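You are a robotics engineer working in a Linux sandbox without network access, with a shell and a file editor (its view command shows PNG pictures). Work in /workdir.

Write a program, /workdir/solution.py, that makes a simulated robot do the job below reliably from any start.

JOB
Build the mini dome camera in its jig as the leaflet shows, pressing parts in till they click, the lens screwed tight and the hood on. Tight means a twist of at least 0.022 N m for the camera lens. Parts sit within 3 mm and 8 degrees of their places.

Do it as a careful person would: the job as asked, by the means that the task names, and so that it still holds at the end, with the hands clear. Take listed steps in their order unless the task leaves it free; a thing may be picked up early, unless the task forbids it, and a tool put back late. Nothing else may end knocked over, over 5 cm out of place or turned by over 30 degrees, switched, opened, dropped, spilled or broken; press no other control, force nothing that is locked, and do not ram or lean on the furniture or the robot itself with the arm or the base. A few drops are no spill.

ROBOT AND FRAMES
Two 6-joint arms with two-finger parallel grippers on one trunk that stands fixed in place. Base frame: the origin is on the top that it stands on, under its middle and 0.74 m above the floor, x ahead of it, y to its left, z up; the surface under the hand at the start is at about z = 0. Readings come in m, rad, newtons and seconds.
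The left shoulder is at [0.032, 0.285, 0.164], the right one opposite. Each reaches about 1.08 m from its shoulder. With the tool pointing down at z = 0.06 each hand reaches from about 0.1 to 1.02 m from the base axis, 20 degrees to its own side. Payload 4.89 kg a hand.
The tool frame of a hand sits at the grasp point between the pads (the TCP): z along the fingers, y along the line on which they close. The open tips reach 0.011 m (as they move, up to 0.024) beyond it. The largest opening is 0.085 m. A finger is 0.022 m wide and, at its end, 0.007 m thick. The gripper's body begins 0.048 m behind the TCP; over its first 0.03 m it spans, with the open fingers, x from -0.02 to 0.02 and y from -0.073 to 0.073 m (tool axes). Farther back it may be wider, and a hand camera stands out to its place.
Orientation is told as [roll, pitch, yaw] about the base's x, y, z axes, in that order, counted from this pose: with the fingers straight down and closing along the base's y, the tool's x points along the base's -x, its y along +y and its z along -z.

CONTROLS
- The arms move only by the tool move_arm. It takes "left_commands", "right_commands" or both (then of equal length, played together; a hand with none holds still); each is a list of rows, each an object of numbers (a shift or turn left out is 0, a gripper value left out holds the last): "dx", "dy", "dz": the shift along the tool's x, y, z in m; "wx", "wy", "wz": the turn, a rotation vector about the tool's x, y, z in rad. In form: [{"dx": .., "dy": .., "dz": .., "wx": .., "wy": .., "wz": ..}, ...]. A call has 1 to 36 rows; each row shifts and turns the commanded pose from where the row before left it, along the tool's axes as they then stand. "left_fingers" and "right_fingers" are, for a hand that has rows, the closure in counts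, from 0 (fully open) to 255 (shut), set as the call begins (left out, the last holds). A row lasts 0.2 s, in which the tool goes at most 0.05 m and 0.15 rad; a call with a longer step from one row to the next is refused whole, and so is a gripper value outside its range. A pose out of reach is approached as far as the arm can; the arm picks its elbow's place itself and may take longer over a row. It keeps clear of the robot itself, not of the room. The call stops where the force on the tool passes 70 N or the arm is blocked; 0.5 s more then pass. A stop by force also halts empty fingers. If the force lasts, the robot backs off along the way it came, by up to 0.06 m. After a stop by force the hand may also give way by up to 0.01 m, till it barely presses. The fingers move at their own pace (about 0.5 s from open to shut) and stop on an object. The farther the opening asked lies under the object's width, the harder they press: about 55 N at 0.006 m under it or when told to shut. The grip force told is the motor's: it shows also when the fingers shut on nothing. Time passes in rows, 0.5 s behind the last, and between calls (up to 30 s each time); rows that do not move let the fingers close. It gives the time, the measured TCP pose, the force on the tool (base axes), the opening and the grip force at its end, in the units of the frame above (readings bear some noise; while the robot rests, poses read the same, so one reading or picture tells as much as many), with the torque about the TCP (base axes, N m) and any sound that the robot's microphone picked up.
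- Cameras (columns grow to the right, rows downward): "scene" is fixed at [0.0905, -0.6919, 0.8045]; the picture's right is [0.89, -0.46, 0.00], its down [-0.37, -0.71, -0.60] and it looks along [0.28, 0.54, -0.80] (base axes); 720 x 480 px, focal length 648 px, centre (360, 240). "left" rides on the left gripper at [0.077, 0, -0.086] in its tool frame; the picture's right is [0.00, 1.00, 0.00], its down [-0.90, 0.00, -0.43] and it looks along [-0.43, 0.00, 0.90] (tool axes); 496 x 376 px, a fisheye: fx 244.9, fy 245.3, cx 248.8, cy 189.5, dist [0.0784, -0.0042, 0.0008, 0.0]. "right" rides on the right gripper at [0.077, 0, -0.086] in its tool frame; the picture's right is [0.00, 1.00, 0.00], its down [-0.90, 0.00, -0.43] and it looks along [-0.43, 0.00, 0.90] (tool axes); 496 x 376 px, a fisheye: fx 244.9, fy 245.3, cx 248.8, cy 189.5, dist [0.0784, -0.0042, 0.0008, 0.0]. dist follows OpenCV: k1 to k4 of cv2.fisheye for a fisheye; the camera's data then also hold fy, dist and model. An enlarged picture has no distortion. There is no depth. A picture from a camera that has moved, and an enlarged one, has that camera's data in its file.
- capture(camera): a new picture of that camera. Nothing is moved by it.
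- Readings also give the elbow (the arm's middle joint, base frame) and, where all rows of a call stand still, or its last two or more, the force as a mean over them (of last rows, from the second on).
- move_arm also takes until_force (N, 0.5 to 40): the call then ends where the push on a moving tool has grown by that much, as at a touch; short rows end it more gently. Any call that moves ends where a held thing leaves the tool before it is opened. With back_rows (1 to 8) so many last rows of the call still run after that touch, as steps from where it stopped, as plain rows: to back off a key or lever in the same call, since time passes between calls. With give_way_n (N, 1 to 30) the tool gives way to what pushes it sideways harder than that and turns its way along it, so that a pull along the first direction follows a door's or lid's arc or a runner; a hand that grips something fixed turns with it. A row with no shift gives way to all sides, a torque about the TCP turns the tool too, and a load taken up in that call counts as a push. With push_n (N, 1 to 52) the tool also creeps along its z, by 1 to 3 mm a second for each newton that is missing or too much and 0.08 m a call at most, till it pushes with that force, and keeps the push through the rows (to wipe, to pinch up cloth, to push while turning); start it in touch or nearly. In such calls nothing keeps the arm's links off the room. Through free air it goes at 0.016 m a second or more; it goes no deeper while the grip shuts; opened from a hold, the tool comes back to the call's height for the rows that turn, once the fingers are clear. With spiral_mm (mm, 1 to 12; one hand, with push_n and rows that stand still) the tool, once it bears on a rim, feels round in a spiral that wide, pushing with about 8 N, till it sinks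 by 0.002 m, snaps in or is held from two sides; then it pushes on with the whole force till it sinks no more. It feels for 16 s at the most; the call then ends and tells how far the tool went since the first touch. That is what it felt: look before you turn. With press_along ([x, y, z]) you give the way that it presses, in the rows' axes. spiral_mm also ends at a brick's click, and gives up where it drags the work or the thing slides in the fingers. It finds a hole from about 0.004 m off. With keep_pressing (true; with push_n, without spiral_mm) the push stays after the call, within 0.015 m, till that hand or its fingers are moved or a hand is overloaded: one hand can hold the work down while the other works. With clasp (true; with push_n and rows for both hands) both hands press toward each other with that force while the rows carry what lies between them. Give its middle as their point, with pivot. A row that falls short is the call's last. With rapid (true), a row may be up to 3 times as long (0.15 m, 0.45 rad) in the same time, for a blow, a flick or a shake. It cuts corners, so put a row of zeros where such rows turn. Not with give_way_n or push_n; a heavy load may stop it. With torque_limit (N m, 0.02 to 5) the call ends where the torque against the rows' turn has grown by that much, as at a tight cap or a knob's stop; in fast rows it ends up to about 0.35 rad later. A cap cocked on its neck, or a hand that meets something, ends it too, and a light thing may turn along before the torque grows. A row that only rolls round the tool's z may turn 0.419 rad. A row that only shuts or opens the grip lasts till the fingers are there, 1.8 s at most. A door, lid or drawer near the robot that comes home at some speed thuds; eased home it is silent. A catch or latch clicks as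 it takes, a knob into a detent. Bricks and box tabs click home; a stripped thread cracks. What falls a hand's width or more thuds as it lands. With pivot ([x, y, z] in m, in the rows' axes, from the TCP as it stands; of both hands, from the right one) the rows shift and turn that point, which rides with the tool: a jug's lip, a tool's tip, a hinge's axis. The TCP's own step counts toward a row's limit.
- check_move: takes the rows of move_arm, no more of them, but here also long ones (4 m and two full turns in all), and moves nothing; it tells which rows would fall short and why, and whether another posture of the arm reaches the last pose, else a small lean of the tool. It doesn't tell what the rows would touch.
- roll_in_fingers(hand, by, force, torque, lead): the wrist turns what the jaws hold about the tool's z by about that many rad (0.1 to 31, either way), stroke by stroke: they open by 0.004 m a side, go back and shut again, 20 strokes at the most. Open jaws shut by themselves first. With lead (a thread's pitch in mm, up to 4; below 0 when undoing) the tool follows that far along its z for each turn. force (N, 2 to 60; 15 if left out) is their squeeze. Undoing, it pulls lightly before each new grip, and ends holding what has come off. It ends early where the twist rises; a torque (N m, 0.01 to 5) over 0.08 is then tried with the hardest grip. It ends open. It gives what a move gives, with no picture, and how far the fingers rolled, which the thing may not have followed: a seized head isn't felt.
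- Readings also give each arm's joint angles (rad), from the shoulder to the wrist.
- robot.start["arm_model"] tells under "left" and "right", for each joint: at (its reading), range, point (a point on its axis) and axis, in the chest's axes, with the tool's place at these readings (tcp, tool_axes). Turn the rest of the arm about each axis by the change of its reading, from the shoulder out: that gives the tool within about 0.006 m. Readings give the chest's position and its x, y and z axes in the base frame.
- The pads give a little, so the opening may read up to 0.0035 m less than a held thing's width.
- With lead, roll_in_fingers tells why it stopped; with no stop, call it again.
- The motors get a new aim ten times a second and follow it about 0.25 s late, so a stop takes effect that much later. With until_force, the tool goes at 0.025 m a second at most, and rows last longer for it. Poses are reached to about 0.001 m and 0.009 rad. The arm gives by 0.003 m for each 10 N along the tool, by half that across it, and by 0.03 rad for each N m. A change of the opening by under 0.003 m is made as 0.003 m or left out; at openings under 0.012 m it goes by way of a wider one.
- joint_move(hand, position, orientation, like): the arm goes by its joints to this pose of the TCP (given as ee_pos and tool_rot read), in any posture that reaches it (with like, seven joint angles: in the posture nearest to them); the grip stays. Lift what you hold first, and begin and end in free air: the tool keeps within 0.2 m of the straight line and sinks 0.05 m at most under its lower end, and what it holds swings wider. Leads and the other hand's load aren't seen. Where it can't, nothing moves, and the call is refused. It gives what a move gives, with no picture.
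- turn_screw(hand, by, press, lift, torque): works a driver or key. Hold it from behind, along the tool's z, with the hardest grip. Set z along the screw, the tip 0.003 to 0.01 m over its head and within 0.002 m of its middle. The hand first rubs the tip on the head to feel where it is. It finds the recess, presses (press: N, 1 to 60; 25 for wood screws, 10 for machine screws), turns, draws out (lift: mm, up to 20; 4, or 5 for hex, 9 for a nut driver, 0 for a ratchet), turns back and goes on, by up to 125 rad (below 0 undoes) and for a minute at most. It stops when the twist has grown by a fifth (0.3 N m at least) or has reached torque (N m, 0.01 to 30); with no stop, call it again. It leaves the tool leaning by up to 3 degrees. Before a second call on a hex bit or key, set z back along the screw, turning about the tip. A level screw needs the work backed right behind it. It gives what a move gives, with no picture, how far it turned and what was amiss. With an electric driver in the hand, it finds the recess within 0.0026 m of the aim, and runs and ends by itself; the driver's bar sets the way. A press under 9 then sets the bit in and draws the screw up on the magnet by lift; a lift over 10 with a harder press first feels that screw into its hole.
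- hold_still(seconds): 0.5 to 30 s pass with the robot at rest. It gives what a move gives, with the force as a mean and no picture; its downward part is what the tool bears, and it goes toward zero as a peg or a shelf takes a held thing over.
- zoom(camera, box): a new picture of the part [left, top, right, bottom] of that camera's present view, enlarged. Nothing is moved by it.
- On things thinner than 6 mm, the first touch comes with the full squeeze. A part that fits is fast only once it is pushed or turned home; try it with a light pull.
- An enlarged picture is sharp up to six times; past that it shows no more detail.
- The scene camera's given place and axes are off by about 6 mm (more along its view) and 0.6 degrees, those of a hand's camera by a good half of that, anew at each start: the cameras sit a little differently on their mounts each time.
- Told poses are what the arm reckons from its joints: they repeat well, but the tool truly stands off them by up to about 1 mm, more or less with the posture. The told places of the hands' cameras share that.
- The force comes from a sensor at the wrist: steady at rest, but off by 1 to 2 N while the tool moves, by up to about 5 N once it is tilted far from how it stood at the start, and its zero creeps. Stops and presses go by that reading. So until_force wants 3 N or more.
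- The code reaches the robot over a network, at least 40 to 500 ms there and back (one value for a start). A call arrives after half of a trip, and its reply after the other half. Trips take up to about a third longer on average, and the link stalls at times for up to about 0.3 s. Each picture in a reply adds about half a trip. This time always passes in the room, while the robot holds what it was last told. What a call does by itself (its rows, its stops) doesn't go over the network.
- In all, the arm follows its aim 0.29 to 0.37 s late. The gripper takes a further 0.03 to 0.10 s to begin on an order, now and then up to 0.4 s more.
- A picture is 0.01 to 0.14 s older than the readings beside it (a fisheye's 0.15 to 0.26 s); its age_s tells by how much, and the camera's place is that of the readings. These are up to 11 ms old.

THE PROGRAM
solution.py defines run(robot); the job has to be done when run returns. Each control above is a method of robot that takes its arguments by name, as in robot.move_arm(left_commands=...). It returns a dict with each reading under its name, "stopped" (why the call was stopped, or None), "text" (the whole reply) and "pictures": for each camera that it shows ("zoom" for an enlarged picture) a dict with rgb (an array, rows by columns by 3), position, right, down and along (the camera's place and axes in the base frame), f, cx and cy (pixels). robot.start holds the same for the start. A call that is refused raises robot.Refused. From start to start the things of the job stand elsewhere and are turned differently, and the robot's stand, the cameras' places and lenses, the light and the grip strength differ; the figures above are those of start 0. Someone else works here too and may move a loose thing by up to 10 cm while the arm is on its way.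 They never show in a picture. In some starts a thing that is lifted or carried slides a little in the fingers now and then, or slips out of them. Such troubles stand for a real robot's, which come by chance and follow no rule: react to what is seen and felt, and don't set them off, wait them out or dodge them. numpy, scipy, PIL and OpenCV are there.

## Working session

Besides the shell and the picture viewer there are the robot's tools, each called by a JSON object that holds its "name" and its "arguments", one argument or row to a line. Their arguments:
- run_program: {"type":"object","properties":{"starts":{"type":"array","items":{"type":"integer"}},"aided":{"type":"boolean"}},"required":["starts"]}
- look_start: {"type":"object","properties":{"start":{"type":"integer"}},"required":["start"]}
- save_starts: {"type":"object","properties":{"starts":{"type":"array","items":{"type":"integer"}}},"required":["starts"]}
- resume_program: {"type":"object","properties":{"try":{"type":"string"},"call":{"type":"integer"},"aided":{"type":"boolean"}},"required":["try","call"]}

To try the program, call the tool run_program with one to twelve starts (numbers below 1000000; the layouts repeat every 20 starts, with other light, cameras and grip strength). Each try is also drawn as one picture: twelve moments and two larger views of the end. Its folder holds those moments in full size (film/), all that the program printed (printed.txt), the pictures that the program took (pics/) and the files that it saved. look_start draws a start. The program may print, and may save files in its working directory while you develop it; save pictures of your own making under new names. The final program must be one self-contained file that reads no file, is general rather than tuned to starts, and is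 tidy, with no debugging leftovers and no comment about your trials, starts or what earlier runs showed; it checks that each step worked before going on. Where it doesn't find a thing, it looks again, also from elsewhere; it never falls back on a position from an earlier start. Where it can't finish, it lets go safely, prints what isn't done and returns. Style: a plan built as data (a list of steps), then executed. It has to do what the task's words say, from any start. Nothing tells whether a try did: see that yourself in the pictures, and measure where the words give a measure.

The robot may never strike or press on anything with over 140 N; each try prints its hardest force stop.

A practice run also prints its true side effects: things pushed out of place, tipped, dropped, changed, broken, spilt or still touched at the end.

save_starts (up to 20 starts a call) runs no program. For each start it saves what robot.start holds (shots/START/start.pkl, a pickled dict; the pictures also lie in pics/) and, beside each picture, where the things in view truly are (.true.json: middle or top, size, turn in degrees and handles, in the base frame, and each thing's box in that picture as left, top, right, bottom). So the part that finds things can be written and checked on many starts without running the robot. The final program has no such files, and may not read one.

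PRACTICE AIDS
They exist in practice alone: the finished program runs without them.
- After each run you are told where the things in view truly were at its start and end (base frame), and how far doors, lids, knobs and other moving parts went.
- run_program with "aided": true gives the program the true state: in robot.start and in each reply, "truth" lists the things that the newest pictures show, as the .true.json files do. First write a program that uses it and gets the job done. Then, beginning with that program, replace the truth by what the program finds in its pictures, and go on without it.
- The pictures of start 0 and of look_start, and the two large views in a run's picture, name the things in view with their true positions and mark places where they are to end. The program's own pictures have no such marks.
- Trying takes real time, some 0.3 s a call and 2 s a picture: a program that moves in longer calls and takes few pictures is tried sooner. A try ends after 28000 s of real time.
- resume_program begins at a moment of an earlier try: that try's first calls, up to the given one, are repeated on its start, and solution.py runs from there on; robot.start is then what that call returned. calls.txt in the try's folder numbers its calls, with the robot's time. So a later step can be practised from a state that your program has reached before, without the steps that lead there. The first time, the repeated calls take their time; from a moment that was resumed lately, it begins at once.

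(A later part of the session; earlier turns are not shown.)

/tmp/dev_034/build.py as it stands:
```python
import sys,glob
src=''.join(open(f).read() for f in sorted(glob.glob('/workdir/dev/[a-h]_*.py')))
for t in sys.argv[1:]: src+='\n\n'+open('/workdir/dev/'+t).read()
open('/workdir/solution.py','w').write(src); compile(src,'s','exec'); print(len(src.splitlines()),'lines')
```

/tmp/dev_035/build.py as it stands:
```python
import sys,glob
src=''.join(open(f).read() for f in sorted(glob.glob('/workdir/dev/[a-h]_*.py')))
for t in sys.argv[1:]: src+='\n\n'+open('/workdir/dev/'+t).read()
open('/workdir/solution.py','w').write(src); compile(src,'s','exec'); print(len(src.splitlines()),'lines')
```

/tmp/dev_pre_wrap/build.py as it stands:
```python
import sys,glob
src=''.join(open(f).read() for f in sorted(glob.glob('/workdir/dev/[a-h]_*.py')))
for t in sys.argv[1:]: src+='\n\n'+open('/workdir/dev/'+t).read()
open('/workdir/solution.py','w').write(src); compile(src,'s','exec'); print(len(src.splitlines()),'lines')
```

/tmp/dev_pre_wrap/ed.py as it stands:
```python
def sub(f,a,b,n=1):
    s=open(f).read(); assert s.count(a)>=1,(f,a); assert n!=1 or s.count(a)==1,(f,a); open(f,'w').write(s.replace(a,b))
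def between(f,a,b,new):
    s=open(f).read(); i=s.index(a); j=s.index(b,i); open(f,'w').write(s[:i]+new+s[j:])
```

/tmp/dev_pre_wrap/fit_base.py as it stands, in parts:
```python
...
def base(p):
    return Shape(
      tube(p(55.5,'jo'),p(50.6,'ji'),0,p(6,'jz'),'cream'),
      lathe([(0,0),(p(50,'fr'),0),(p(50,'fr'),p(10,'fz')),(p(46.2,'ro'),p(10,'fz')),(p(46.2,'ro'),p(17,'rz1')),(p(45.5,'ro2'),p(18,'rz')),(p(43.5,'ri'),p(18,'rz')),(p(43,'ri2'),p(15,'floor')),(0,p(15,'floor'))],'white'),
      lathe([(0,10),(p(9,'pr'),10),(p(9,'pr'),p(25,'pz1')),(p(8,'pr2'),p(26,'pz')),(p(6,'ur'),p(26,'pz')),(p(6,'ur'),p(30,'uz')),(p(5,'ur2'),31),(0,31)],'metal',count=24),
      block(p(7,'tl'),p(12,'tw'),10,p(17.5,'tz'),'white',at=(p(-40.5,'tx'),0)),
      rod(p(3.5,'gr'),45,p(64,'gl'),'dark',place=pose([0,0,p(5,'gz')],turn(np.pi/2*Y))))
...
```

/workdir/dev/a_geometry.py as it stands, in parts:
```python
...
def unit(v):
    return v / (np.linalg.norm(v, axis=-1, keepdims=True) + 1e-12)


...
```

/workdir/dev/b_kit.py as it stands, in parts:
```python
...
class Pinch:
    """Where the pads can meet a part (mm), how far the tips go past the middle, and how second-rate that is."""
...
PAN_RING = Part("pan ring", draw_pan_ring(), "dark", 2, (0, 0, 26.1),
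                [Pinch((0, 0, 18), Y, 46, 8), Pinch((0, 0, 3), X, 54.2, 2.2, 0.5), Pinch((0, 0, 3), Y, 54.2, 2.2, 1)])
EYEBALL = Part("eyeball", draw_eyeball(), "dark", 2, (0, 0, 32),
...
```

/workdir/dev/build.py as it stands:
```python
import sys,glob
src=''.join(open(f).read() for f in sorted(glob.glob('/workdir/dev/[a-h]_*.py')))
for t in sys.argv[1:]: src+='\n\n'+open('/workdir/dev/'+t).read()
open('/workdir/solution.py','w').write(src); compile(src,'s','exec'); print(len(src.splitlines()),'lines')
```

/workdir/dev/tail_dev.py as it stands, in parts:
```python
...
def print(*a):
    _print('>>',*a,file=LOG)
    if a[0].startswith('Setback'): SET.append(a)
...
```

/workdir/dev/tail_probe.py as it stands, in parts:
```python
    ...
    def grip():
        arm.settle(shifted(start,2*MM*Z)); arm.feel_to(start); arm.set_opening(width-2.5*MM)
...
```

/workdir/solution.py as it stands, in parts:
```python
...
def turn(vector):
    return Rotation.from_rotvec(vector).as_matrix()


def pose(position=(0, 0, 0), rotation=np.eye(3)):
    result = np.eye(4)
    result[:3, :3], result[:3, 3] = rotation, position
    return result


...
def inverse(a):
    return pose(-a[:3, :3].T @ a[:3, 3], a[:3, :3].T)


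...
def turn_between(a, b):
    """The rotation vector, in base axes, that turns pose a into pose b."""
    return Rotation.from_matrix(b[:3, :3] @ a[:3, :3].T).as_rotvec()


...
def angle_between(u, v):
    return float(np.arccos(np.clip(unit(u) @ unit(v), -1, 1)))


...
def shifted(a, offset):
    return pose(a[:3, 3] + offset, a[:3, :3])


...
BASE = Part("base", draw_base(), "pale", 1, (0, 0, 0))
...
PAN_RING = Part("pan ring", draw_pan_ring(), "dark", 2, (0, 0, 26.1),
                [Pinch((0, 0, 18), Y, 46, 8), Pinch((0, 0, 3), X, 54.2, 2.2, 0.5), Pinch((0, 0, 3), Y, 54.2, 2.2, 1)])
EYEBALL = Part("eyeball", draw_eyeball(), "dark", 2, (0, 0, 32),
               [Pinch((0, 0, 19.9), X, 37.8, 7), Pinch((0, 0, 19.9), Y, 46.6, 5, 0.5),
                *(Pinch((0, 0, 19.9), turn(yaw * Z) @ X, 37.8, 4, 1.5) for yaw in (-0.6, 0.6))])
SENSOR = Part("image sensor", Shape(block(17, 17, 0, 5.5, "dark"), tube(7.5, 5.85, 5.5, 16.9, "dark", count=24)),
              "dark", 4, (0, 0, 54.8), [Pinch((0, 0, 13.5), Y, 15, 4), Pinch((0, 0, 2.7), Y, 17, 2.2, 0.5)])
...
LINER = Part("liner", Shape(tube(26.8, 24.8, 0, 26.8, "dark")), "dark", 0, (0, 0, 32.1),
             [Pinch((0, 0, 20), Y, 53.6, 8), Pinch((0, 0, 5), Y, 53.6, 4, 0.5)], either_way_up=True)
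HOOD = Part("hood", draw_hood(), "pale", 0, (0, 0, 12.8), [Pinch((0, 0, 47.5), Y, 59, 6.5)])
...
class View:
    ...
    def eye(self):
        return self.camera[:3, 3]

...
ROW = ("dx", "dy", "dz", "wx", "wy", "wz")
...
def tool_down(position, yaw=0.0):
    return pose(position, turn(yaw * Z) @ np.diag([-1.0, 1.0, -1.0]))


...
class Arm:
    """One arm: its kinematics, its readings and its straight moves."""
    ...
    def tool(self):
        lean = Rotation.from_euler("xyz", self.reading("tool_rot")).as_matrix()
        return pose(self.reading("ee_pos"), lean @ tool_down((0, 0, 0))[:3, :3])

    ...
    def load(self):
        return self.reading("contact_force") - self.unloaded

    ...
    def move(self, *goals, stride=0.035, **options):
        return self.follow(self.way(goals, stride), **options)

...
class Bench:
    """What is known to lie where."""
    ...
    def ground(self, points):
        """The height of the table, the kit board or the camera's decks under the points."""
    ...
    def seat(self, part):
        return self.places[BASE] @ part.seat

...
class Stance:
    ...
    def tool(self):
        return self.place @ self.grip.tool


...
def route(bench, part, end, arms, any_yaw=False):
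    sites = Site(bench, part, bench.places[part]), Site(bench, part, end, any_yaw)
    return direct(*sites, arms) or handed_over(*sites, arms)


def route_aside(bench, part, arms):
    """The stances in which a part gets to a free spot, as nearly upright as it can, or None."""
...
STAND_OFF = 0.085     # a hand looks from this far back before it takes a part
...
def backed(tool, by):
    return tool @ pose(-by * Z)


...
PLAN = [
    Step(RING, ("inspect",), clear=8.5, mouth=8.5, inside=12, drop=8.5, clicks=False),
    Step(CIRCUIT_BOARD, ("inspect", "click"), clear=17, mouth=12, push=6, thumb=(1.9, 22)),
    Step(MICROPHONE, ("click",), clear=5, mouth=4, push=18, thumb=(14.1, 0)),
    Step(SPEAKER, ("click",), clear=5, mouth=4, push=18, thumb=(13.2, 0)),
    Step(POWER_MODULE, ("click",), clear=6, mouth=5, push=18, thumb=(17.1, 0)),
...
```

```bash
cd /workdir/dev; sed -n '/^def direct/,/^# -----/p' ../solution.py; cat > tail_probe2.py <<'EOF'
def run(robot):
    import pickle,time
    ck=pickle.load(open('/workdir/dev/ck718_426.pkl','rb'))
    R=dict(ck['start'],clicks=0); arms=[Arm(robot,R,s) for s in('left','right')]; arm=arms[1]
    R.update({k:v for k,v in robot.start.items() if k.startswith(('left_','right_'))})
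    L=open('log.txt','w',buffering=1)
    arm.move(shifted(arm.tool,[0.06,0,0.15]),tool_down([0.42,-0.35,0.25]))
    def ok(s):
        if s.arm is not arm: return True
        way=[arm.tool,backed(s.tool,STAND_OFF),s.tool]; steps=[inverse(a)@b for a,b in zip(way,way[1:])]
        rows=[dict(zip(ROW,np.r_[x[:3,3],turn_between(np.eye(4),x)].tolist())) for x in steps]
        return 'every row is in reach' in robot.check_move(right_commands=rows)['text']
    rng=np.random.default_rng(0); order=[s.part for s in PLAN]
    for n in range(90):
        part=[PAN_RING,EYEBALL,PAN_RING,EYEBALL,LINER,SENSOR][n%6]
        b=Bench(); b.board,b.leaflet,b.stands=ck['fix']; base=ck['places']['base']; b.places={BASE:base,HOOD:ck['places']['hood']}; b.fitted=[BASE]
        for p in order[:order.index(part)]: b.places[p]=base@p.seat; b.fitted.append(p)
        while True:
            xy=rng.uniform([.17,-.52],[.26,-.24])
            if np.linalg.norm(xy-[.255,-.33])>.05: break
        yaw=rng.uniform(-1.57,1.57); b.places[part]=pose([*xy,b.ground(np.array([[*xy,0]]))[0]],turn(yaw*Z))
        for a in arms: a.blocked.clear()
        tr=[]
        for k in range(14):
            st=route(b,part,b.seat(part),arms)
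            if not st or angle_between(st[-1].tool[:3,2],-Z)>0.3: st=route_aside(b,part,arms) or st
            if not st: tr.append('NONE'); break
            tr.append(f'{np.degrees(angle_between(st[0].tool[:3,2],-Z)):.0f}/{st[0].grip.pinch.width:.0f}')
            if ok(st[0]): break
            arm.blocked.append(st[0].tool)
        print(len(tr),part.name,xy.round(3),round(np.degrees(yaw)),*tr,file=L)
EOF
python3 build.py tail_probe2.py
```

```text
def direct(start, end, arms):
    """The stances in which one arm takes a part at one site and sets it at another, or None."""
    def finish(option):
        arm, grip, tilts = option
        cost, take = start.stance(arm, grip)
        more, put = end.stance(arm, grip) if take else (np.inf, None)
        return cost + more - tilts, [take, put]

    tilts = [(grip, start.tilt_costs(grip).min() + end.tilt_costs(grip).min()) for grip in grips_on(start.part)]
    options = [(grip.cost + tilt, (arm, grip, tilt)) for grip, tilt in tilts for arm in arms]
    return cheapest(options, finish, patience=60)[1]


def meeting(site, giver, taker):
    """The cost, and the stances in which a part goes from the grip of one stance to that of another, above a site."""
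    give, take = giver.grip, taker.grip

    def finish(turned):
        other = turned @ take.tool
        gap = min(min(hand_gap(give.tool, mine, apply(other, hand_points(theirs))),
                      hand_gap(other, theirs, apply(give.tool, hand_points(mine))))
                  for mine, theirs in zip(give.openings, take.openings[::-1]))
        if squeeze_cost(gap) == np.inf:
            return np.inf, None
        down = unit(give.tool[:3, 2] + other[:3, 2])
        across = giver.arm.sign * unit(other[:3, 2] - give.tool[:3, 2])
        upright = np.array([np.cross(across, -down), across, -down])

        def locate(place):
            pair = [Stance(giver.arm, give, place), Stance(taker.arm, take, place @ turned)]
            costs = [strain(each.arm, each.tool) + site.crowding(each.tool, each.grip.openings) for each in pair]
            return sum(costs), pair

        cost, pair = cheapest([(0.4 * abs(yaw) + 3 * z, pose(site.places[0][:3, 3] + z * Z, turn(yaw * Z) @ upright))
                               for yaw in (0, -0.5, 0.5) for z in (0.14, 0.22)], locate)
        return cost + squeeze_cost(gap), pair

    options = []
    for turned in site.part.spins(8):
        other = turned @ take.tool
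        spread = angle_between(give.tool[:3, 2], other[:3, 2])
        if 1.2 < spread < 2.6:
            options.append((0.5 * abs(give.tool[:3, 1] @ other[:3, 1]) + (spread - np.pi / 2) ** 2, turned))
    return cheapest(options, finish)


def handed_over(start, end, arms):
    """The stances in which one arm takes a part and gives it, and the other receives it and sets it, or None."""
    between, options = Site(start.bench, start.part, pose(MIDWAY)), []

    def finish(option):
        cost, pair = meeting(between, *option)
        return cost, pair and [option[0], *pair, option[1]]

    for giver, taker in (arms, arms[::-1]):
        options += [(cost + more, (take, put))
                    for (cost, take), (more, put) in product(start.stances(giver, 50), end.stances(taker, 16))]
    return cheapest(options, finish, patience=150)[1]


def route(bench, part, end, arms, any_yaw=False):
    sites = Site(bench, part, bench.places[part]), Site(bench, part, end, any_yaw)
    return direct(*sites, arms) or handed_over(*sites, arms)


def route_aside(bench, part, arms):
    """The stances in which a part gets to a free spot, as nearly upright as it can, or None."""
    spot = bench.free_spot(part)
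    for down in sorted(part.attitudes[:4], key=lambda down: down[2]):
        stances = route(bench, part, bench.resting(part, shortest_turn(down, -Z), spot), arms, any_yaw=True)
        if stances:
            return stances
    return None


# ---------------------------------------------------------------- looking for parts
1967 lines
```

{"name": "resume_program", "arguments": {
  "try": "055_start803",
  "call": 302
}}

```text
start 803: the program ran to its end; ended at 957 s after 129 calls; force stops 0; side effects: none; picture: runs/060_start803/film.png
truly, at the start (base frame, m): sealing ring middle [0.37, 0.163, 0.028], turned -90.0 degrees; infrared lamp ring middle [0.35, -0.3, 0.021], turned -90.0 degrees; dome liner middle [0.293, -0.424, 0.022], turned 116.0 degrees; round circuit board middle [0.388, 0.081, 0.023], turned -157.0 degrees; power module middle [0.253, -0.023, 0.011], turned 106.0 degrees; speaker middle [0.25, 0.105, 0.015], turned -121.0 degrees; microphone middle [0.262, 0.011, 0.012], turned 73.0 degrees; pan ring middle [0.275, -0.246, 0.024], turned -116.0 degrees; camera eyeball middle [0.402, -0.417, 0.022], turned -31.0 degrees; image sensor middle [0.444, -0.197, 0.017], turned -67.0 degrees; camera lens middle [0.402, -0.249, 0.016], turned 37.0 degrees; mini dome hood middle [0.39, -0.12, 0.047], turned -90.0 degrees; dome leaflet middle [0.57, -0.12, 0.133], turned -90.0 degrees; dome kit board middle [0.305, -0.12, 0.011], turned -90.0 degrees; mini dome base middle [0.252, -0.12, 0.024], turned -90.0 degrees
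truly, at the end (base frame, m): sealing ring middle [0.245, -0.121, 0.02], turned -95.0 degrees; infrared lamp ring middle [0.35, -0.3, 0.021], turned -90.0 degrees; dome liner middle [0.293, -0.424, 0.022], turned 116.0 degrees; round circuit board middle [0.245, -0.121, 0.029], turned -90.0 degrees; power module middle [0.245, -0.155, 0.032], turned 90.0 degrees; speaker middle [0.245, -0.088, 0.03], turned -172.0 degrees; microphone middle [0.268, -0.097, 0.031], turned 164.0 degrees; pan ring middle [0.211, -0.311, 0.024], turned -109.0 degrees; camera eyeball middle [0.402, -0.417, 0.022], turned -31.0 degrees; image sensor middle [0.444, -0.197, 0.017], turned -67.0 degrees; camera lens middle [0.402, -0.249, 0.016], turned 37.0 degrees; mini dome hood middle [0.39, -0.12, 0.047], turned -90.0 degrees; dome leaflet middle [0.57, -0.12, 0.133], turned -90.0 degrees; dome kit board middle [0.305, -0.12, 0.011], turned -90.0 degrees; mini dome base middle [0.252, -0.121, 0.024], turned -90.0 degrees
```

```bash
cd /workdir/dev; python3 build.py; f=../runs/060_start803/log.txt; cut -d' ' -f1 $f | sort -n | uniq -c; grep -v "^1 " $f | cut -c1-160; grep "^1 .*NONE" $f
```

```text
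1934 lines
     82 1
      2 2
      2 3
      1 5
      1 6
      2 14
14 pan ring [ 0.173 -0.485] 31 45/46 45/46 45/46 45/46 45/46 45/46 45/46 45/46 45/46 45/46 45/46 45/46 45/46 45/46
3 eyeball [ 0.198 -0.384] 70 30/38 30/38 45/47
6 eyeball [ 0.175 -0.426] -63 45/38 45/47 45/38 45/47 45/38 45/38
14 pan ring [ 0.178 -0.358] -36 45/46 45/46 45/46 45/46 45/46 45/46 45/46 45/46 45/46 45/46 45/46 45/46 45/46 45/46
2 liner [ 0.171 -0.278] 87 30/54 30/54
3 eyeball [ 0.173 -0.319] -87 30/38 30/38 45/47
2 eyeball [ 0.211 -0.378] 52 30/38 30/47
5 eyeball [ 0.177 -0.387] -13 45/38 45/47 45/38 45/47 45/38
1 pan ring [ 0.193 -0.452] 70 NONE
1 pan ring [ 0.186 -0.411] -79 NONE
1 pan ring [ 0.178 -0.358] -54 NONE
```

```bash
cd /workdir/dev; python3 - <<'EOF'
from ed import *
sub('b_kit.py',"""Pinch((0, 0, 3), X, 54.2, 2.2, 0.5), Pinch((0, 0, 3), Y, 54.2, 2.2, 1)])""","""Pinch((0, 0, 3), X, 54.2, 2.2, 0.5), Pinch((0, 0, 3), Y, 54.2, 2.2, 1),
                 *(Pinch((0, 0, 3), unit(X + side * Y), 54.2, 2.2, 1.5) for side in (-1, 1))])""")
sub('tail_probe2.py',"part=[PAN_RING,EYEBALL,PAN_RING,EYEBALL,LINER,SENSOR][n%6]","part=[PAN_RING,EYEBALL,PAN_RING,EYEBALL,LINER,SENSOR][n%6] if n<90 else PAN_RING")
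sub('tail_probe2.py',"range(90)","range(130)")
sub('tail_probe2.py',"[.26,-.24]","[.26 if n<90 else .21,-.24]")
EOF
python3 build.py tail_probe2.py
```

```text
1968 lines
```

{"name": "resume_program", "arguments": {
  "try": "055_start803",
  "call": 302
}}

```text
start 803: the program ran to its end; ended at 1091 s after 243 calls; force stops 0; side effects: none; picture: runs/061_start803/film.png
truly, at the start (base frame, m): sealing ring middle [0.37, 0.163, 0.028], turned -90.0 degrees; infrared lamp ring middle [0.35, -0.3, 0.021], turned -90.0 degrees; dome liner middle [0.293, -0.424, 0.022], turned 116.0 degrees; round circuit board middle [0.388, 0.081, 0.023], turned -157.0 degrees; power module middle [0.253, -0.023, 0.011], turned 106.0 degrees; speaker middle [0.25, 0.105, 0.015], turned -121.0 degrees; microphone middle [0.262, 0.011, 0.012], turned 73.0 degrees; pan ring middle [0.275, -0.246, 0.024], turned -116.0 degrees; camera eyeball middle [0.402, -0.417, 0.022], turned -31.0 degrees; image sensor middle [0.444, -0.197, 0.017], turned -67.0 degrees; camera lens middle [0.402, -0.249, 0.016], turned 37.0 degrees; mini dome hood middle [0.39, -0.12, 0.047], turned -90.0 degrees; dome leaflet middle [0.57, -0.12, 0.133], turned -90.0 degrees; dome kit board middle [0.305, -0.12, 0.011], turned -90.0 degrees; mini dome base middle [0.252, -0.12, 0.024], turned -90.0 degrees
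truly, at the end (base frame, m): sealing ring middle [0.245, -0.121, 0.02], turned -95.0 degrees; infrared lamp ring middle [0.35, -0.3, 0.021], turned -90.0 degrees; dome liner middle [0.293, -0.424, 0.022], turned 116.0 degrees; round circuit board middle [0.245, -0.121, 0.029], turned -90.0 degrees; power module middle [0.245, -0.155, 0.032], turned 90.0 degrees; speaker middle [0.245, -0.088, 0.03], turned -172.0 degrees; microphone middle [0.268, -0.097, 0.031], turned 164.0 degrees; pan ring middle [0.211, -0.311, 0.024], turned -109.0 degrees; camera eyeball middle [0.402, -0.417, 0.022], turned -31.0 degrees; image sensor middle [0.444, -0.197, 0.017], turned -67.0 degrees; camera lens middle [0.402, -0.249, 0.016], turned 37.0 degrees; mini dome hood middle [0.39, -0.12, 0.047], turned -90.0 degrees; dome leaflet middle [0.57, -0.12, 0.133], turned -90.0 degrees; dome kit board middle [0.305, -0.12, 0.011], turned -90.0 degrees; mini dome base middle [0.252, -0.121, 0.024], turned -90.0 degrees
```

```bash
cd /workdir/dev; python3 build.py; f=../runs/061_start803/log.txt; cut -d' ' -f1 $f | sort -n | uniq -c; grep -v "^1 " $f | cut -c1-160; grep "^1 .*NONE" $f; echo; diff <(head -90 $f) ../runs/060_start803/log.txt | grep '^[<>]' | cut -c1-90
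```

```text
1935 lines
    116 1
      2 2
      2 3
      1 5
      1 6
      8 14
14 pan ring [ 0.173 -0.485] 31 45/46 45/46 45/46 45/46 45/46 45/46 45/46 45/46 45/46 45/46 45/46 45/46 45/46 45/46
3 eyeball [ 0.198 -0.384] 70 30/38 30/38 45/47
6 eyeball [ 0.175 -0.426] -63 45/38 45/47 45/38 45/47 45/38 45/38
14 pan ring [ 0.178 -0.358] -36 45/46 45/46 45/46 45/46 45/46 45/46 45/46 45/46 45/46 45/46 45/46 45/46 45/46 45/46
2 liner [ 0.171 -0.278] 87 30/54 30/54
3 eyeball [ 0.173 -0.319] -87 30/38 30/38 45/47
2 eyeball [ 0.211 -0.378] 52 30/38 30/47
5 eyeball [ 0.177 -0.387] -13 45/38 45/47 45/38 45/47 45/38
14 pan ring [ 0.177 -0.41 ] 46 45/46 45/46 45/46 45/46 45/46 45/46 45/46 45/46 45/46 45/46 45/46 45/46 45/46 45/46
14 pan ring [ 0.183 -0.471] 31 45/46 45/46 45/46 45/46 45/46 45/46 45/46 45/46 45/46 45/46 45/46 45/46 45/46 45/46
14 pan ring [ 0.18  -0.359] -19 45/46 45/46 45/46 45/46 45/46 45/46 45/46 45/46 45/46 45/46 45/46 45/46 45/46 45/46
14 pan ring [ 0.193 -0.387] -44 45/46 45/46 45/46 45/46 45/46 45/46 45/46 45/46 45/46 45/46 45/46 45/46 45/46 45/46
14 pan ring [ 0.188 -0.409] -48 45/46 45/46 45/46 45/46 45/46 45/46 45/46 45/46 45/46 45/46 45/46 45/46 45/46 45/46
14 pan ring [ 0.173 -0.401] -19 45/46 45/46 45/46 45/46 45/46 45/46 45/46 45/46 45/46 45/46 45/46 45/46 45/46 45/46
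1 pan ring [ 0.193 -0.452] 70 NONE
1 pan ring [ 0.186 -0.411] -79 NONE
1 pan ring [ 0.178 -0.358] -54 NONE
1 pan ring [ 0.185 -0.428] 80 NONE
1 pan ring [ 0.178 -0.377] -86 NONE
1 pan ring [ 0.184 -0.453] 58 NONE
1 pan ring [ 0.17 -0.43] 88 NONE
```

```bash
cd /workdir/dev; python3 - <<'EOF'
from ed import *
sub('b_kit.py',""",
                 *(Pinch((0, 0, 3), unit(X + side * Y), 54.2, 2.2, 1.5) for side in (-1, 1))])""","])")
EOF
python3 build.py; cmp ../solution.py solution_055.txt && echo same
```

```text
1934 lines
same
```

{"name": "run_program", "arguments": {
  "starts": [800,804,805,807,808,809]
}}

```text
start 800: the program ran to its end; ended at 1597 s after 761 calls; force stops 0; side effects: none; picture: runs/062_start800/film.png
truly, at the start (base frame, m): sealing ring middle [0.37, 0.165, 0.018], turned -90.0 degrees; infrared lamp ring middle [0.35, -0.3, 0.021], turned -90.0 degrees; dome liner middle [0.207, -0.402, 0.022], turned -11.0 degrees; round circuit board middle [0.37, 0.03, 0.025], turned -70.0 degrees; power module middle [0.286, 0.027, 0.011], turned -129.0 degrees; speaker middle [0.446, 0.152, 0.015], turned -68.0 degrees; microphone middle [0.232, 0.214, 0.012], turned 84.0 degrees; pan ring middle [0.276, -0.233, 0.024], turned 28.0 degrees; camera eyeball middle [0.331, -0.401, 0.022], turned -95.0 degrees; image sensor middle [0.407, -0.239, 0.017], turned 89.0 degrees; camera lens middle [0.439, -0.205, 0.016], turned 151.0 degrees; mini dome hood middle [0.39, -0.12, 0.047], turned -90.0 degrees; dome leaflet middle [0.574, -0.107, 0.133], turned -89.0 degrees; dome kit board middle [0.305, -0.12, 0.011], turned -90.0 degrees; mini dome base middle [0.252, -0.12, 0.024], turned -90.0 degrees
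truly, at the end (base frame, m): sealing ring middle [0.245, -0.12, 0.02], turned -72.0 degrees; infrared lamp ring middle [0.246, -0.12, 0.072], turned 1.0 degrees; dome liner middle [0.245, -0.12, 0.054], turned 25.0 degrees; round circuit board middle [0.246, -0.12, 0.029], turned -89.0 degrees; power module middle [0.246, -0.154, 0.032], turned 90.0 degrees; speaker middle [0.245, -0.087, 0.03], turned -114.0 degrees; microphone middle [0.269, -0.096, 0.031], turned -164.0 degrees; pan ring middle [0.246, -0.12, 0.05], turned 91.0 degrees; camera eyeball middle [0.246, -0.12, 0.055], turned 91.0 degrees; image sensor middle [0.246, -0.12, 0.072], turned 90.0 degrees; camera lens middle [0.246, -0.12, 0.082], turned 146.0 degrees; mini dome hood middle [0.246, -0.12, 0.06], turned -89.0 degrees
Setback: the sealing ring slipped out of the fingers.
The sealing ring is in.
The circuit board is in.
The microphone is in.
The speaker is in.
The power module is in.
The pan ring is in.
The eyeball is in.
The image sensor is in.
The lamp ring is in.
The lens is tight, at a twist of 0.038 N m.
The lens is in.
The liner is in.
The hood is in.

start 804: the program ran to its end; ended at 1645 s after 785 calls; force stops 0; side effects: none; picture: runs/062_start804/film.png
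truly, at the start (base frame, m): sealing ring middle [0.42, 0.215, 0.018], turned -90.0 degrees; infrared lamp ring middle [0.4, -0.25, 0.021], turned -90.0 degrees; dome liner middle [0.322, -0.386, 0.022], turned -51.0 degrees; round circuit board middle [0.42, 0.08, 0.025], turned -70.0 degrees; power module middle [0.349, 0.004, 0.011], turned -32.0 degrees; speaker middle [0.32, 0.216, 0.015], turned -158.0 degrees; microphone middle [0.275, 0.057, 0.012], turned -20.0 degrees; pan ring middle [0.312, -0.164, 0.024], turned 97.0 degrees; camera eyeball middle [0.329, -0.253, 0.022], turned -179.0 degrees; image sensor middle [0.448, -0.263, 0.017], turned -139.0 degrees; camera lens middle [0.431, -0.17, 0.016], turned -48.0 degrees; mini dome hood middle [0.455, -0.042, 0.047], turned 82.0 degrees; dome leaflet middle [0.625, -0.089, 0.133], turned -90.0 degrees; dome kit board middle [0.355, -0.07, 0.011], turned -90.0 degrees; mini dome base middle [0.302, -0.07, 0.024], turned -90.0 degrees
truly, at the end (base frame, m): sealing ring middle [0.295, -0.07, 0.02], turned -97.0 degrees; infrared lamp ring middle [0.295, -0.07, 0.072], turned -64.0 degrees; dome liner middle [0.295, -0.07, 0.054], turned -14.0 degrees; round circuit board middle [0.295, -0.07, 0.029], turned -91.0 degrees; power module middle [0.295, -0.104, 0.032], turned 88.0 degrees; pan ring middle [0.295, -0.07, 0.05], turned 87.0 degrees; camera eyeball middle [0.295, -0.07, 0.055], turned -93.0 degrees; camera lens middle [0.295, -0.07, 0.082], turned -58.0 degrees; mini dome hood middle [0.295, -0.07, 0.06], turned 76.0 degrees
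The sealing ring is in.
The circuit board is in.
Setback: the fingers didn't get round the microphone.
The microphone is in.
The speaker is in.
The power module is in.
The pan ring is in.
The eyeball is in.
The image sensor is in.
The lamp ring is in.
The lens is tight, at a twist of 0.042 N m.
The lens is in.
The liner is in.
The hood is in.

start 805: the program ran to its end; ended at 1464 s after 728 calls; force stops 0; side effects: none; picture: runs/062_start805/film.png
truly, at the start (base frame, m): sealing ring middle [0.42, 0.215, 0.018], turned -90.0 degrees; infrared lamp ring middle [0.4, -0.25, 0.021], turned -90.0 degrees; dome liner middle [0.326, -0.35, 0.022], turned -78.0 degrees; round circuit board middle [0.42, 0.08, 0.025], turned -70.0 degrees; power module middle [0.52, 0.259, 0.003], turned -166.0 degrees; speaker middle [0.291, 0.076, 0.015], turned 6.0 degrees; microphone middle [0.313, 0.243, 0.012], turned -172.0 degrees; pan ring middle [0.305, -0.195, 0.024], turned -75.0 degrees; camera eyeball middle [0.484, -0.314, 0.022], turned 70.0 degrees; image sensor middle [0.49, -0.258, 0.017], turned -53.0 degrees; camera lens middle [0.493, 0.003, 0.016], turned 93.0 degrees; mini dome hood middle [0.446, -0.091, 0.047], turned 66.0 degrees; dome leaflet middle [0.629, -0.04, 0.133], turned -91.0 degrees; dome kit board middle [0.355, -0.07, 0.011], turned -90.0 degrees; mini dome base middle [0.302, -0.07, 0.024], turned -90.0 degrees; teal t-shirt middle [0.371, 0.614, 0.046], its own corners (two of the hem, then the upper outer ends) [[0.414, 0.712, 0.002], [0.395, 0.68, 0.001], [0.331, 0.71, 0.031], [0.346, 0.71, 0.004]], the middle of its top edge [0.35, 0.555, 0.079], 12% lying open
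truly, at the end (base frame, m): sealing ring middle [0.296, -0.069, 0.02], turned -144.0 degrees; infrared lamp ring middle [0.296, -0.07, 0.072], turned -123.0 degrees; dome liner middle [0.295, -0.069, 0.054], turned -39.0 degrees; round circuit board middle [0.295, -0.069, 0.029], turned -92.0 degrees; power module middle [0.294, -0.103, 0.032], turned 88.0 degrees; speaker middle [0.297, -0.036, 0.03], turned 3.0 degrees; microphone middle [0.319, -0.047, 0.031], turned -169.0 degrees; pan ring middle [0.295, -0.069, 0.05], turned -93.0 degrees; camera eyeball middle [0.295, -0.069, 0.055], turned 87.0 degrees; image sensor middle [0.295, -0.069, 0.072], turned -92.0 degrees; camera lens middle [0.295, -0.069, 0.082], turned 84.0 degrees; mini dome hood middle [0.295, -0.069, 0.06], turned 58.0 degrees
The sealing ring is in.
The circuit board is in.
The microphone is in.
The speaker is in.
The power module is in.
The pan ring is in.
The eyeball is in.
The image sensor is in.
The lamp ring is in.
The lens is tight, at a twist of 0.048 N m.
The lens is in.
The liner is in.
The hood is in.

start 807: the program ran to its end; ended at 1476 s after 793 calls; force stops 0; side effects: none; picture: runs/062_start807/film.png
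truly, at the start (base frame, m): sealing ring middle [0.37, 0.262, 0.028], turned -90.0 degrees; infrared lamp ring middle [0.35, -0.2, 0.021], turned -90.0 degrees; dome liner middle [0.397, -0.274, 0.022], turned -52.0 degrees; round circuit board middle [0.362, 0.19, 0.023], turned -91.0 degrees; power module middle [0.216, 0.173, 0.011], turned -168.0 degrees; speaker middle [0.232, 0.13, 0.015], turned -161.0 degrees; microphone middle [0.25, 0.254, 0.012], turned -144.0 degrees; pan ring middle [0.255, -0.145, 0.024], turned -75.0 degrees; camera eyeball middle [0.276, -0.305, 0.022], turned -38.0 degrees; image sensor middle [0.354, -0.159, 0.017], turned -129.0 degrees; camera lens middle [0.394, -0.156, 0.016], turned -45.0 degrees; mini dome hood middle [0.398, -0.049, 0.047], turned 81.0 degrees; dome leaflet middle [0.576, -0.025, 0.133], turned -91.0 degrees; teal t-shirt middle [0.321, 0.664, 0.046], its own corners (two of the hem, then the upper outer ends) [[0.364, 0.762, 0.002], [0.345, 0.73, 0.001], [0.281, 0.76, 0.031], [0.296, 0.76, 0.004]], the middle of its top edge [0.3, 0.605, 0.079], 12% lying open; dome kit board middle [0.305, -0.02, 0.011], turned -90.0 degrees; mini dome base middle [0.252, -0.02, 0.024], turned -90.0 degrees
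truly, at the end (base frame, m): sealing ring middle [0.245, -0.019, 0.02], turned -97.0 degrees; infrared lamp ring middle [0.246, -0.02, 0.072], turned -121.0 degrees; dome liner middle [0.245, -0.019, 0.054], turned -11.0 degrees; round circuit board middle [0.245, -0.02, 0.029], turned -89.0 degrees; power module middle [0.246, -0.054, 0.032], turned 91.0 degrees; speaker middle [0.245, 0.013, 0.03], turned -170.0 degrees; microphone middle [0.268, 0.004, 0.031], turned 166.0 degrees; pan ring middle [0.245, -0.02, 0.05], turned -91.0 degrees; camera eyeball middle [0.245, -0.02, 0.055], turned 89.0 degrees; camera lens middle [0.245, -0.02, 0.082], turned -28.0 degrees; mini dome hood middle [0.245, -0.02, 0.06], turned 82.0 degrees
The sealing ring is in.
The circuit board is in.
The microphone is in.
The speaker is in.
The power module is in.
The pan ring is in.
The eyeball is in.
The image sensor is in.
The lamp ring is in.
The lens is tight, at a twist of 0.062 N m.
The lens is in.
The liner is in.
The hood is in.

start 808: the program ran to its end; ended at 1653 s after 839 calls; force stops 0; side effects: none; picture: runs/062_start808/film.png
truly, at the start (base frame, m): sealing ring middle [0.42, 0.262, 0.028], turned -90.0 degrees; infrared lamp ring middle [0.4, -0.2, 0.021], turned -90.0 degrees; dome liner middle [0.416, -0.343, 0.022], turned 88.0 degrees; round circuit board middle [0.415, 0.19, 0.023], turned 111.0 degrees; power module middle [0.284, 0.125, 0.011], turned 39.0 degrees; speaker middle [0.331, 0.057, 0.015], turned 9.0 degrees; microphone middle [0.272, 0.31, 0.012], turned 122.0 degrees; pan ring middle [0.502, -0.321, 0.024], turned 135.0 degrees; camera eyeball middle [0.26, -0.29, 0.022], turned 33.0 degrees; image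 sensor middle [0.451, -0.199, 0.017], turned -72.0 degrees; camera lens middle [0.386, -0.107, 0.016], turned 63.0 degrees; mini dome hood middle [0.423, 0.033, 0.047], turned 3.0 degrees; dome leaflet middle [0.628, -0.016, 0.133], turned -91.0 degrees; dome kit board middle [0.355, -0.02, 0.011], turned -90.0 degrees; mini dome base middle [0.302, -0.02, 0.024], turned -90.0 degrees; teal t-shirt middle [0.371, 0.664, 0.046], its own corners (two of the hem, then the upper outer ends) [[0.414, 0.762, 0.002], [0.395, 0.73, 0.001], [0.331, 0.76, 0.031], [0.346, 0.76, 0.004]], the middle of its top edge [0.35, 0.605, 0.079], 12% lying open
truly, at the end (base frame, m): sealing ring middle [0.295, -0.02, 0.02], turned -99.0 degrees; infrared lamp ring middle [0.295, -0.019, 0.072], turned 177.0 degrees; dome liner middle [0.295, -0.019, 0.054], turned 127.0 degrees; round circuit board middle [0.295, -0.019, 0.029], turned -91.0 degrees; power module middle [0.295, -0.053, 0.032], turned 89.0 degrees; speaker middle [0.296, 0.014, 0.03], turned 8.0 degrees; microphone middle [0.319, 0.004, 0.031], turned -63.0 degrees; pan ring middle [0.295, -0.019, 0.05], turned 87.0 degrees; camera eyeball middle [0.295, -0.019, 0.055], turned 87.0 degrees; image sensor middle [0.295, -0.019, 0.072], turned -92.0 degrees; camera lens middle [0.295, -0.019, 0.082], turned 53.0 degrees; mini dome hood middle [0.295, -0.019, 0.06], turned -3.0 degrees
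The sealing ring is in.
The circuit board is in.
The microphone is in.
The speaker is in.
The power module is in.
The pan ring is in.
The eyeball is in.
The image sensor is in.
Setback: the lamp ring doesn't lie in its seat.
Setback: no grip on the lamp ring is free.
Setback: no grip on the lamp ring is free.
Setback: no grip on the lamp ring is free.
Setback: the lamp ring slipped out of the fingers.
The lamp ring is in.
The lens is tight, at a twist of 0.043 N m.
The lens is in.
The liner is in.
The hood is in.

start 809: the program ran to its end; ended at 1043 s after 443 calls; force stops 0; side effects: none; picture: runs/062_start809/film.png
truly, at the start (base frame, m): sealing ring middle [0.42, 0.265, 0.018], turned -90.0 degrees; infrared lamp ring middle [0.4, -0.2, 0.021], turned -90.0 degrees; dome liner middle [0.469, -0.267, 0.022], turned -173.0 degrees; round circuit board middle [0.42, 0.13, 0.025], turned -70.0 degrees; power module middle [0.493, 0.229, 0.011], turned 137.0 degrees; speaker middle [0.303, 0.323, 0.015], turned 125.0 degrees; microphone middle [0.323, 0.116, 0.012], turned -177.0 degrees; pan ring middle [0.345, -0.131, 0.024], turned -80.0 degrees; camera eyeball middle [0.451, -0.352, 0.022], turned 97.0 degrees; image sensor middle [0.4, -0.13, 0.017], turned -78.0 degrees; camera lens middle [0.441, -0.123, 0.016], turned -166.0 degrees; mini dome hood middle [0.44, -0.02, 0.047], turned -90.0 degrees; dome leaflet middle [0.623, -0.086, 0.133], turned -89.0 degrees; dome kit board middle [0.355, -0.02, 0.011], turned -90.0 degrees; mini dome base middle [0.302, -0.02, 0.024], turned -90.0 degrees
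truly, at the end (base frame, m): sealing ring middle [0.295, -0.02, 0.02], turned -89.0 degrees; infrared lamp ring middle [0.296, -0.021, 0.072], turned 62.0 degrees; dome liner middle [0.469, -0.267, 0.022], turned -173.0 degrees; round circuit board middle [0.295, -0.021, 0.029], turned -84.0 degrees; power module middle [0.299, -0.054, 0.032], turned 96.0 degrees; speaker middle [0.291, 0.012, 0.03], turned 127.0 degrees; microphone middle [0.316, 0.005, 0.031], turned -160.0 degrees; pan ring middle [0.295, -0.021, 0.05], turned -89.0 degrees; camera eyeball middle [0.295, -0.021, 0.055], turned -89.0 degrees; image sensor middle [0.295, -0.021, 0.072], turned -88.0 degrees; camera lens middle [0.441, -0.123, 0.016], turned -167.0 degrees; mini dome hood middle [0.44, -0.02, 0.047], turned -90.0 degrees
The sealing ring is in.
The circuit board is in.
The microphone is in.
The speaker is in.
The power module is in.
The pan ring is in.
The eyeball is in.
The image sensor is in.
Setback: the lamp ring slipped out of the fingers.
Setback: the lamp ring doesn't lie in its seat.
Setback: no grip on the lamp ring is free.
Setback: no grip on the lamp ring is free.
Setback: no grip on the lamp ring is free.
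Setback: no grip on the lamp ring is free.
Setback: no grip on the lamp ring is free.
Setback: no grip on the lamp ring is free.
Not done: lamp ring, lens, liner, hood
```

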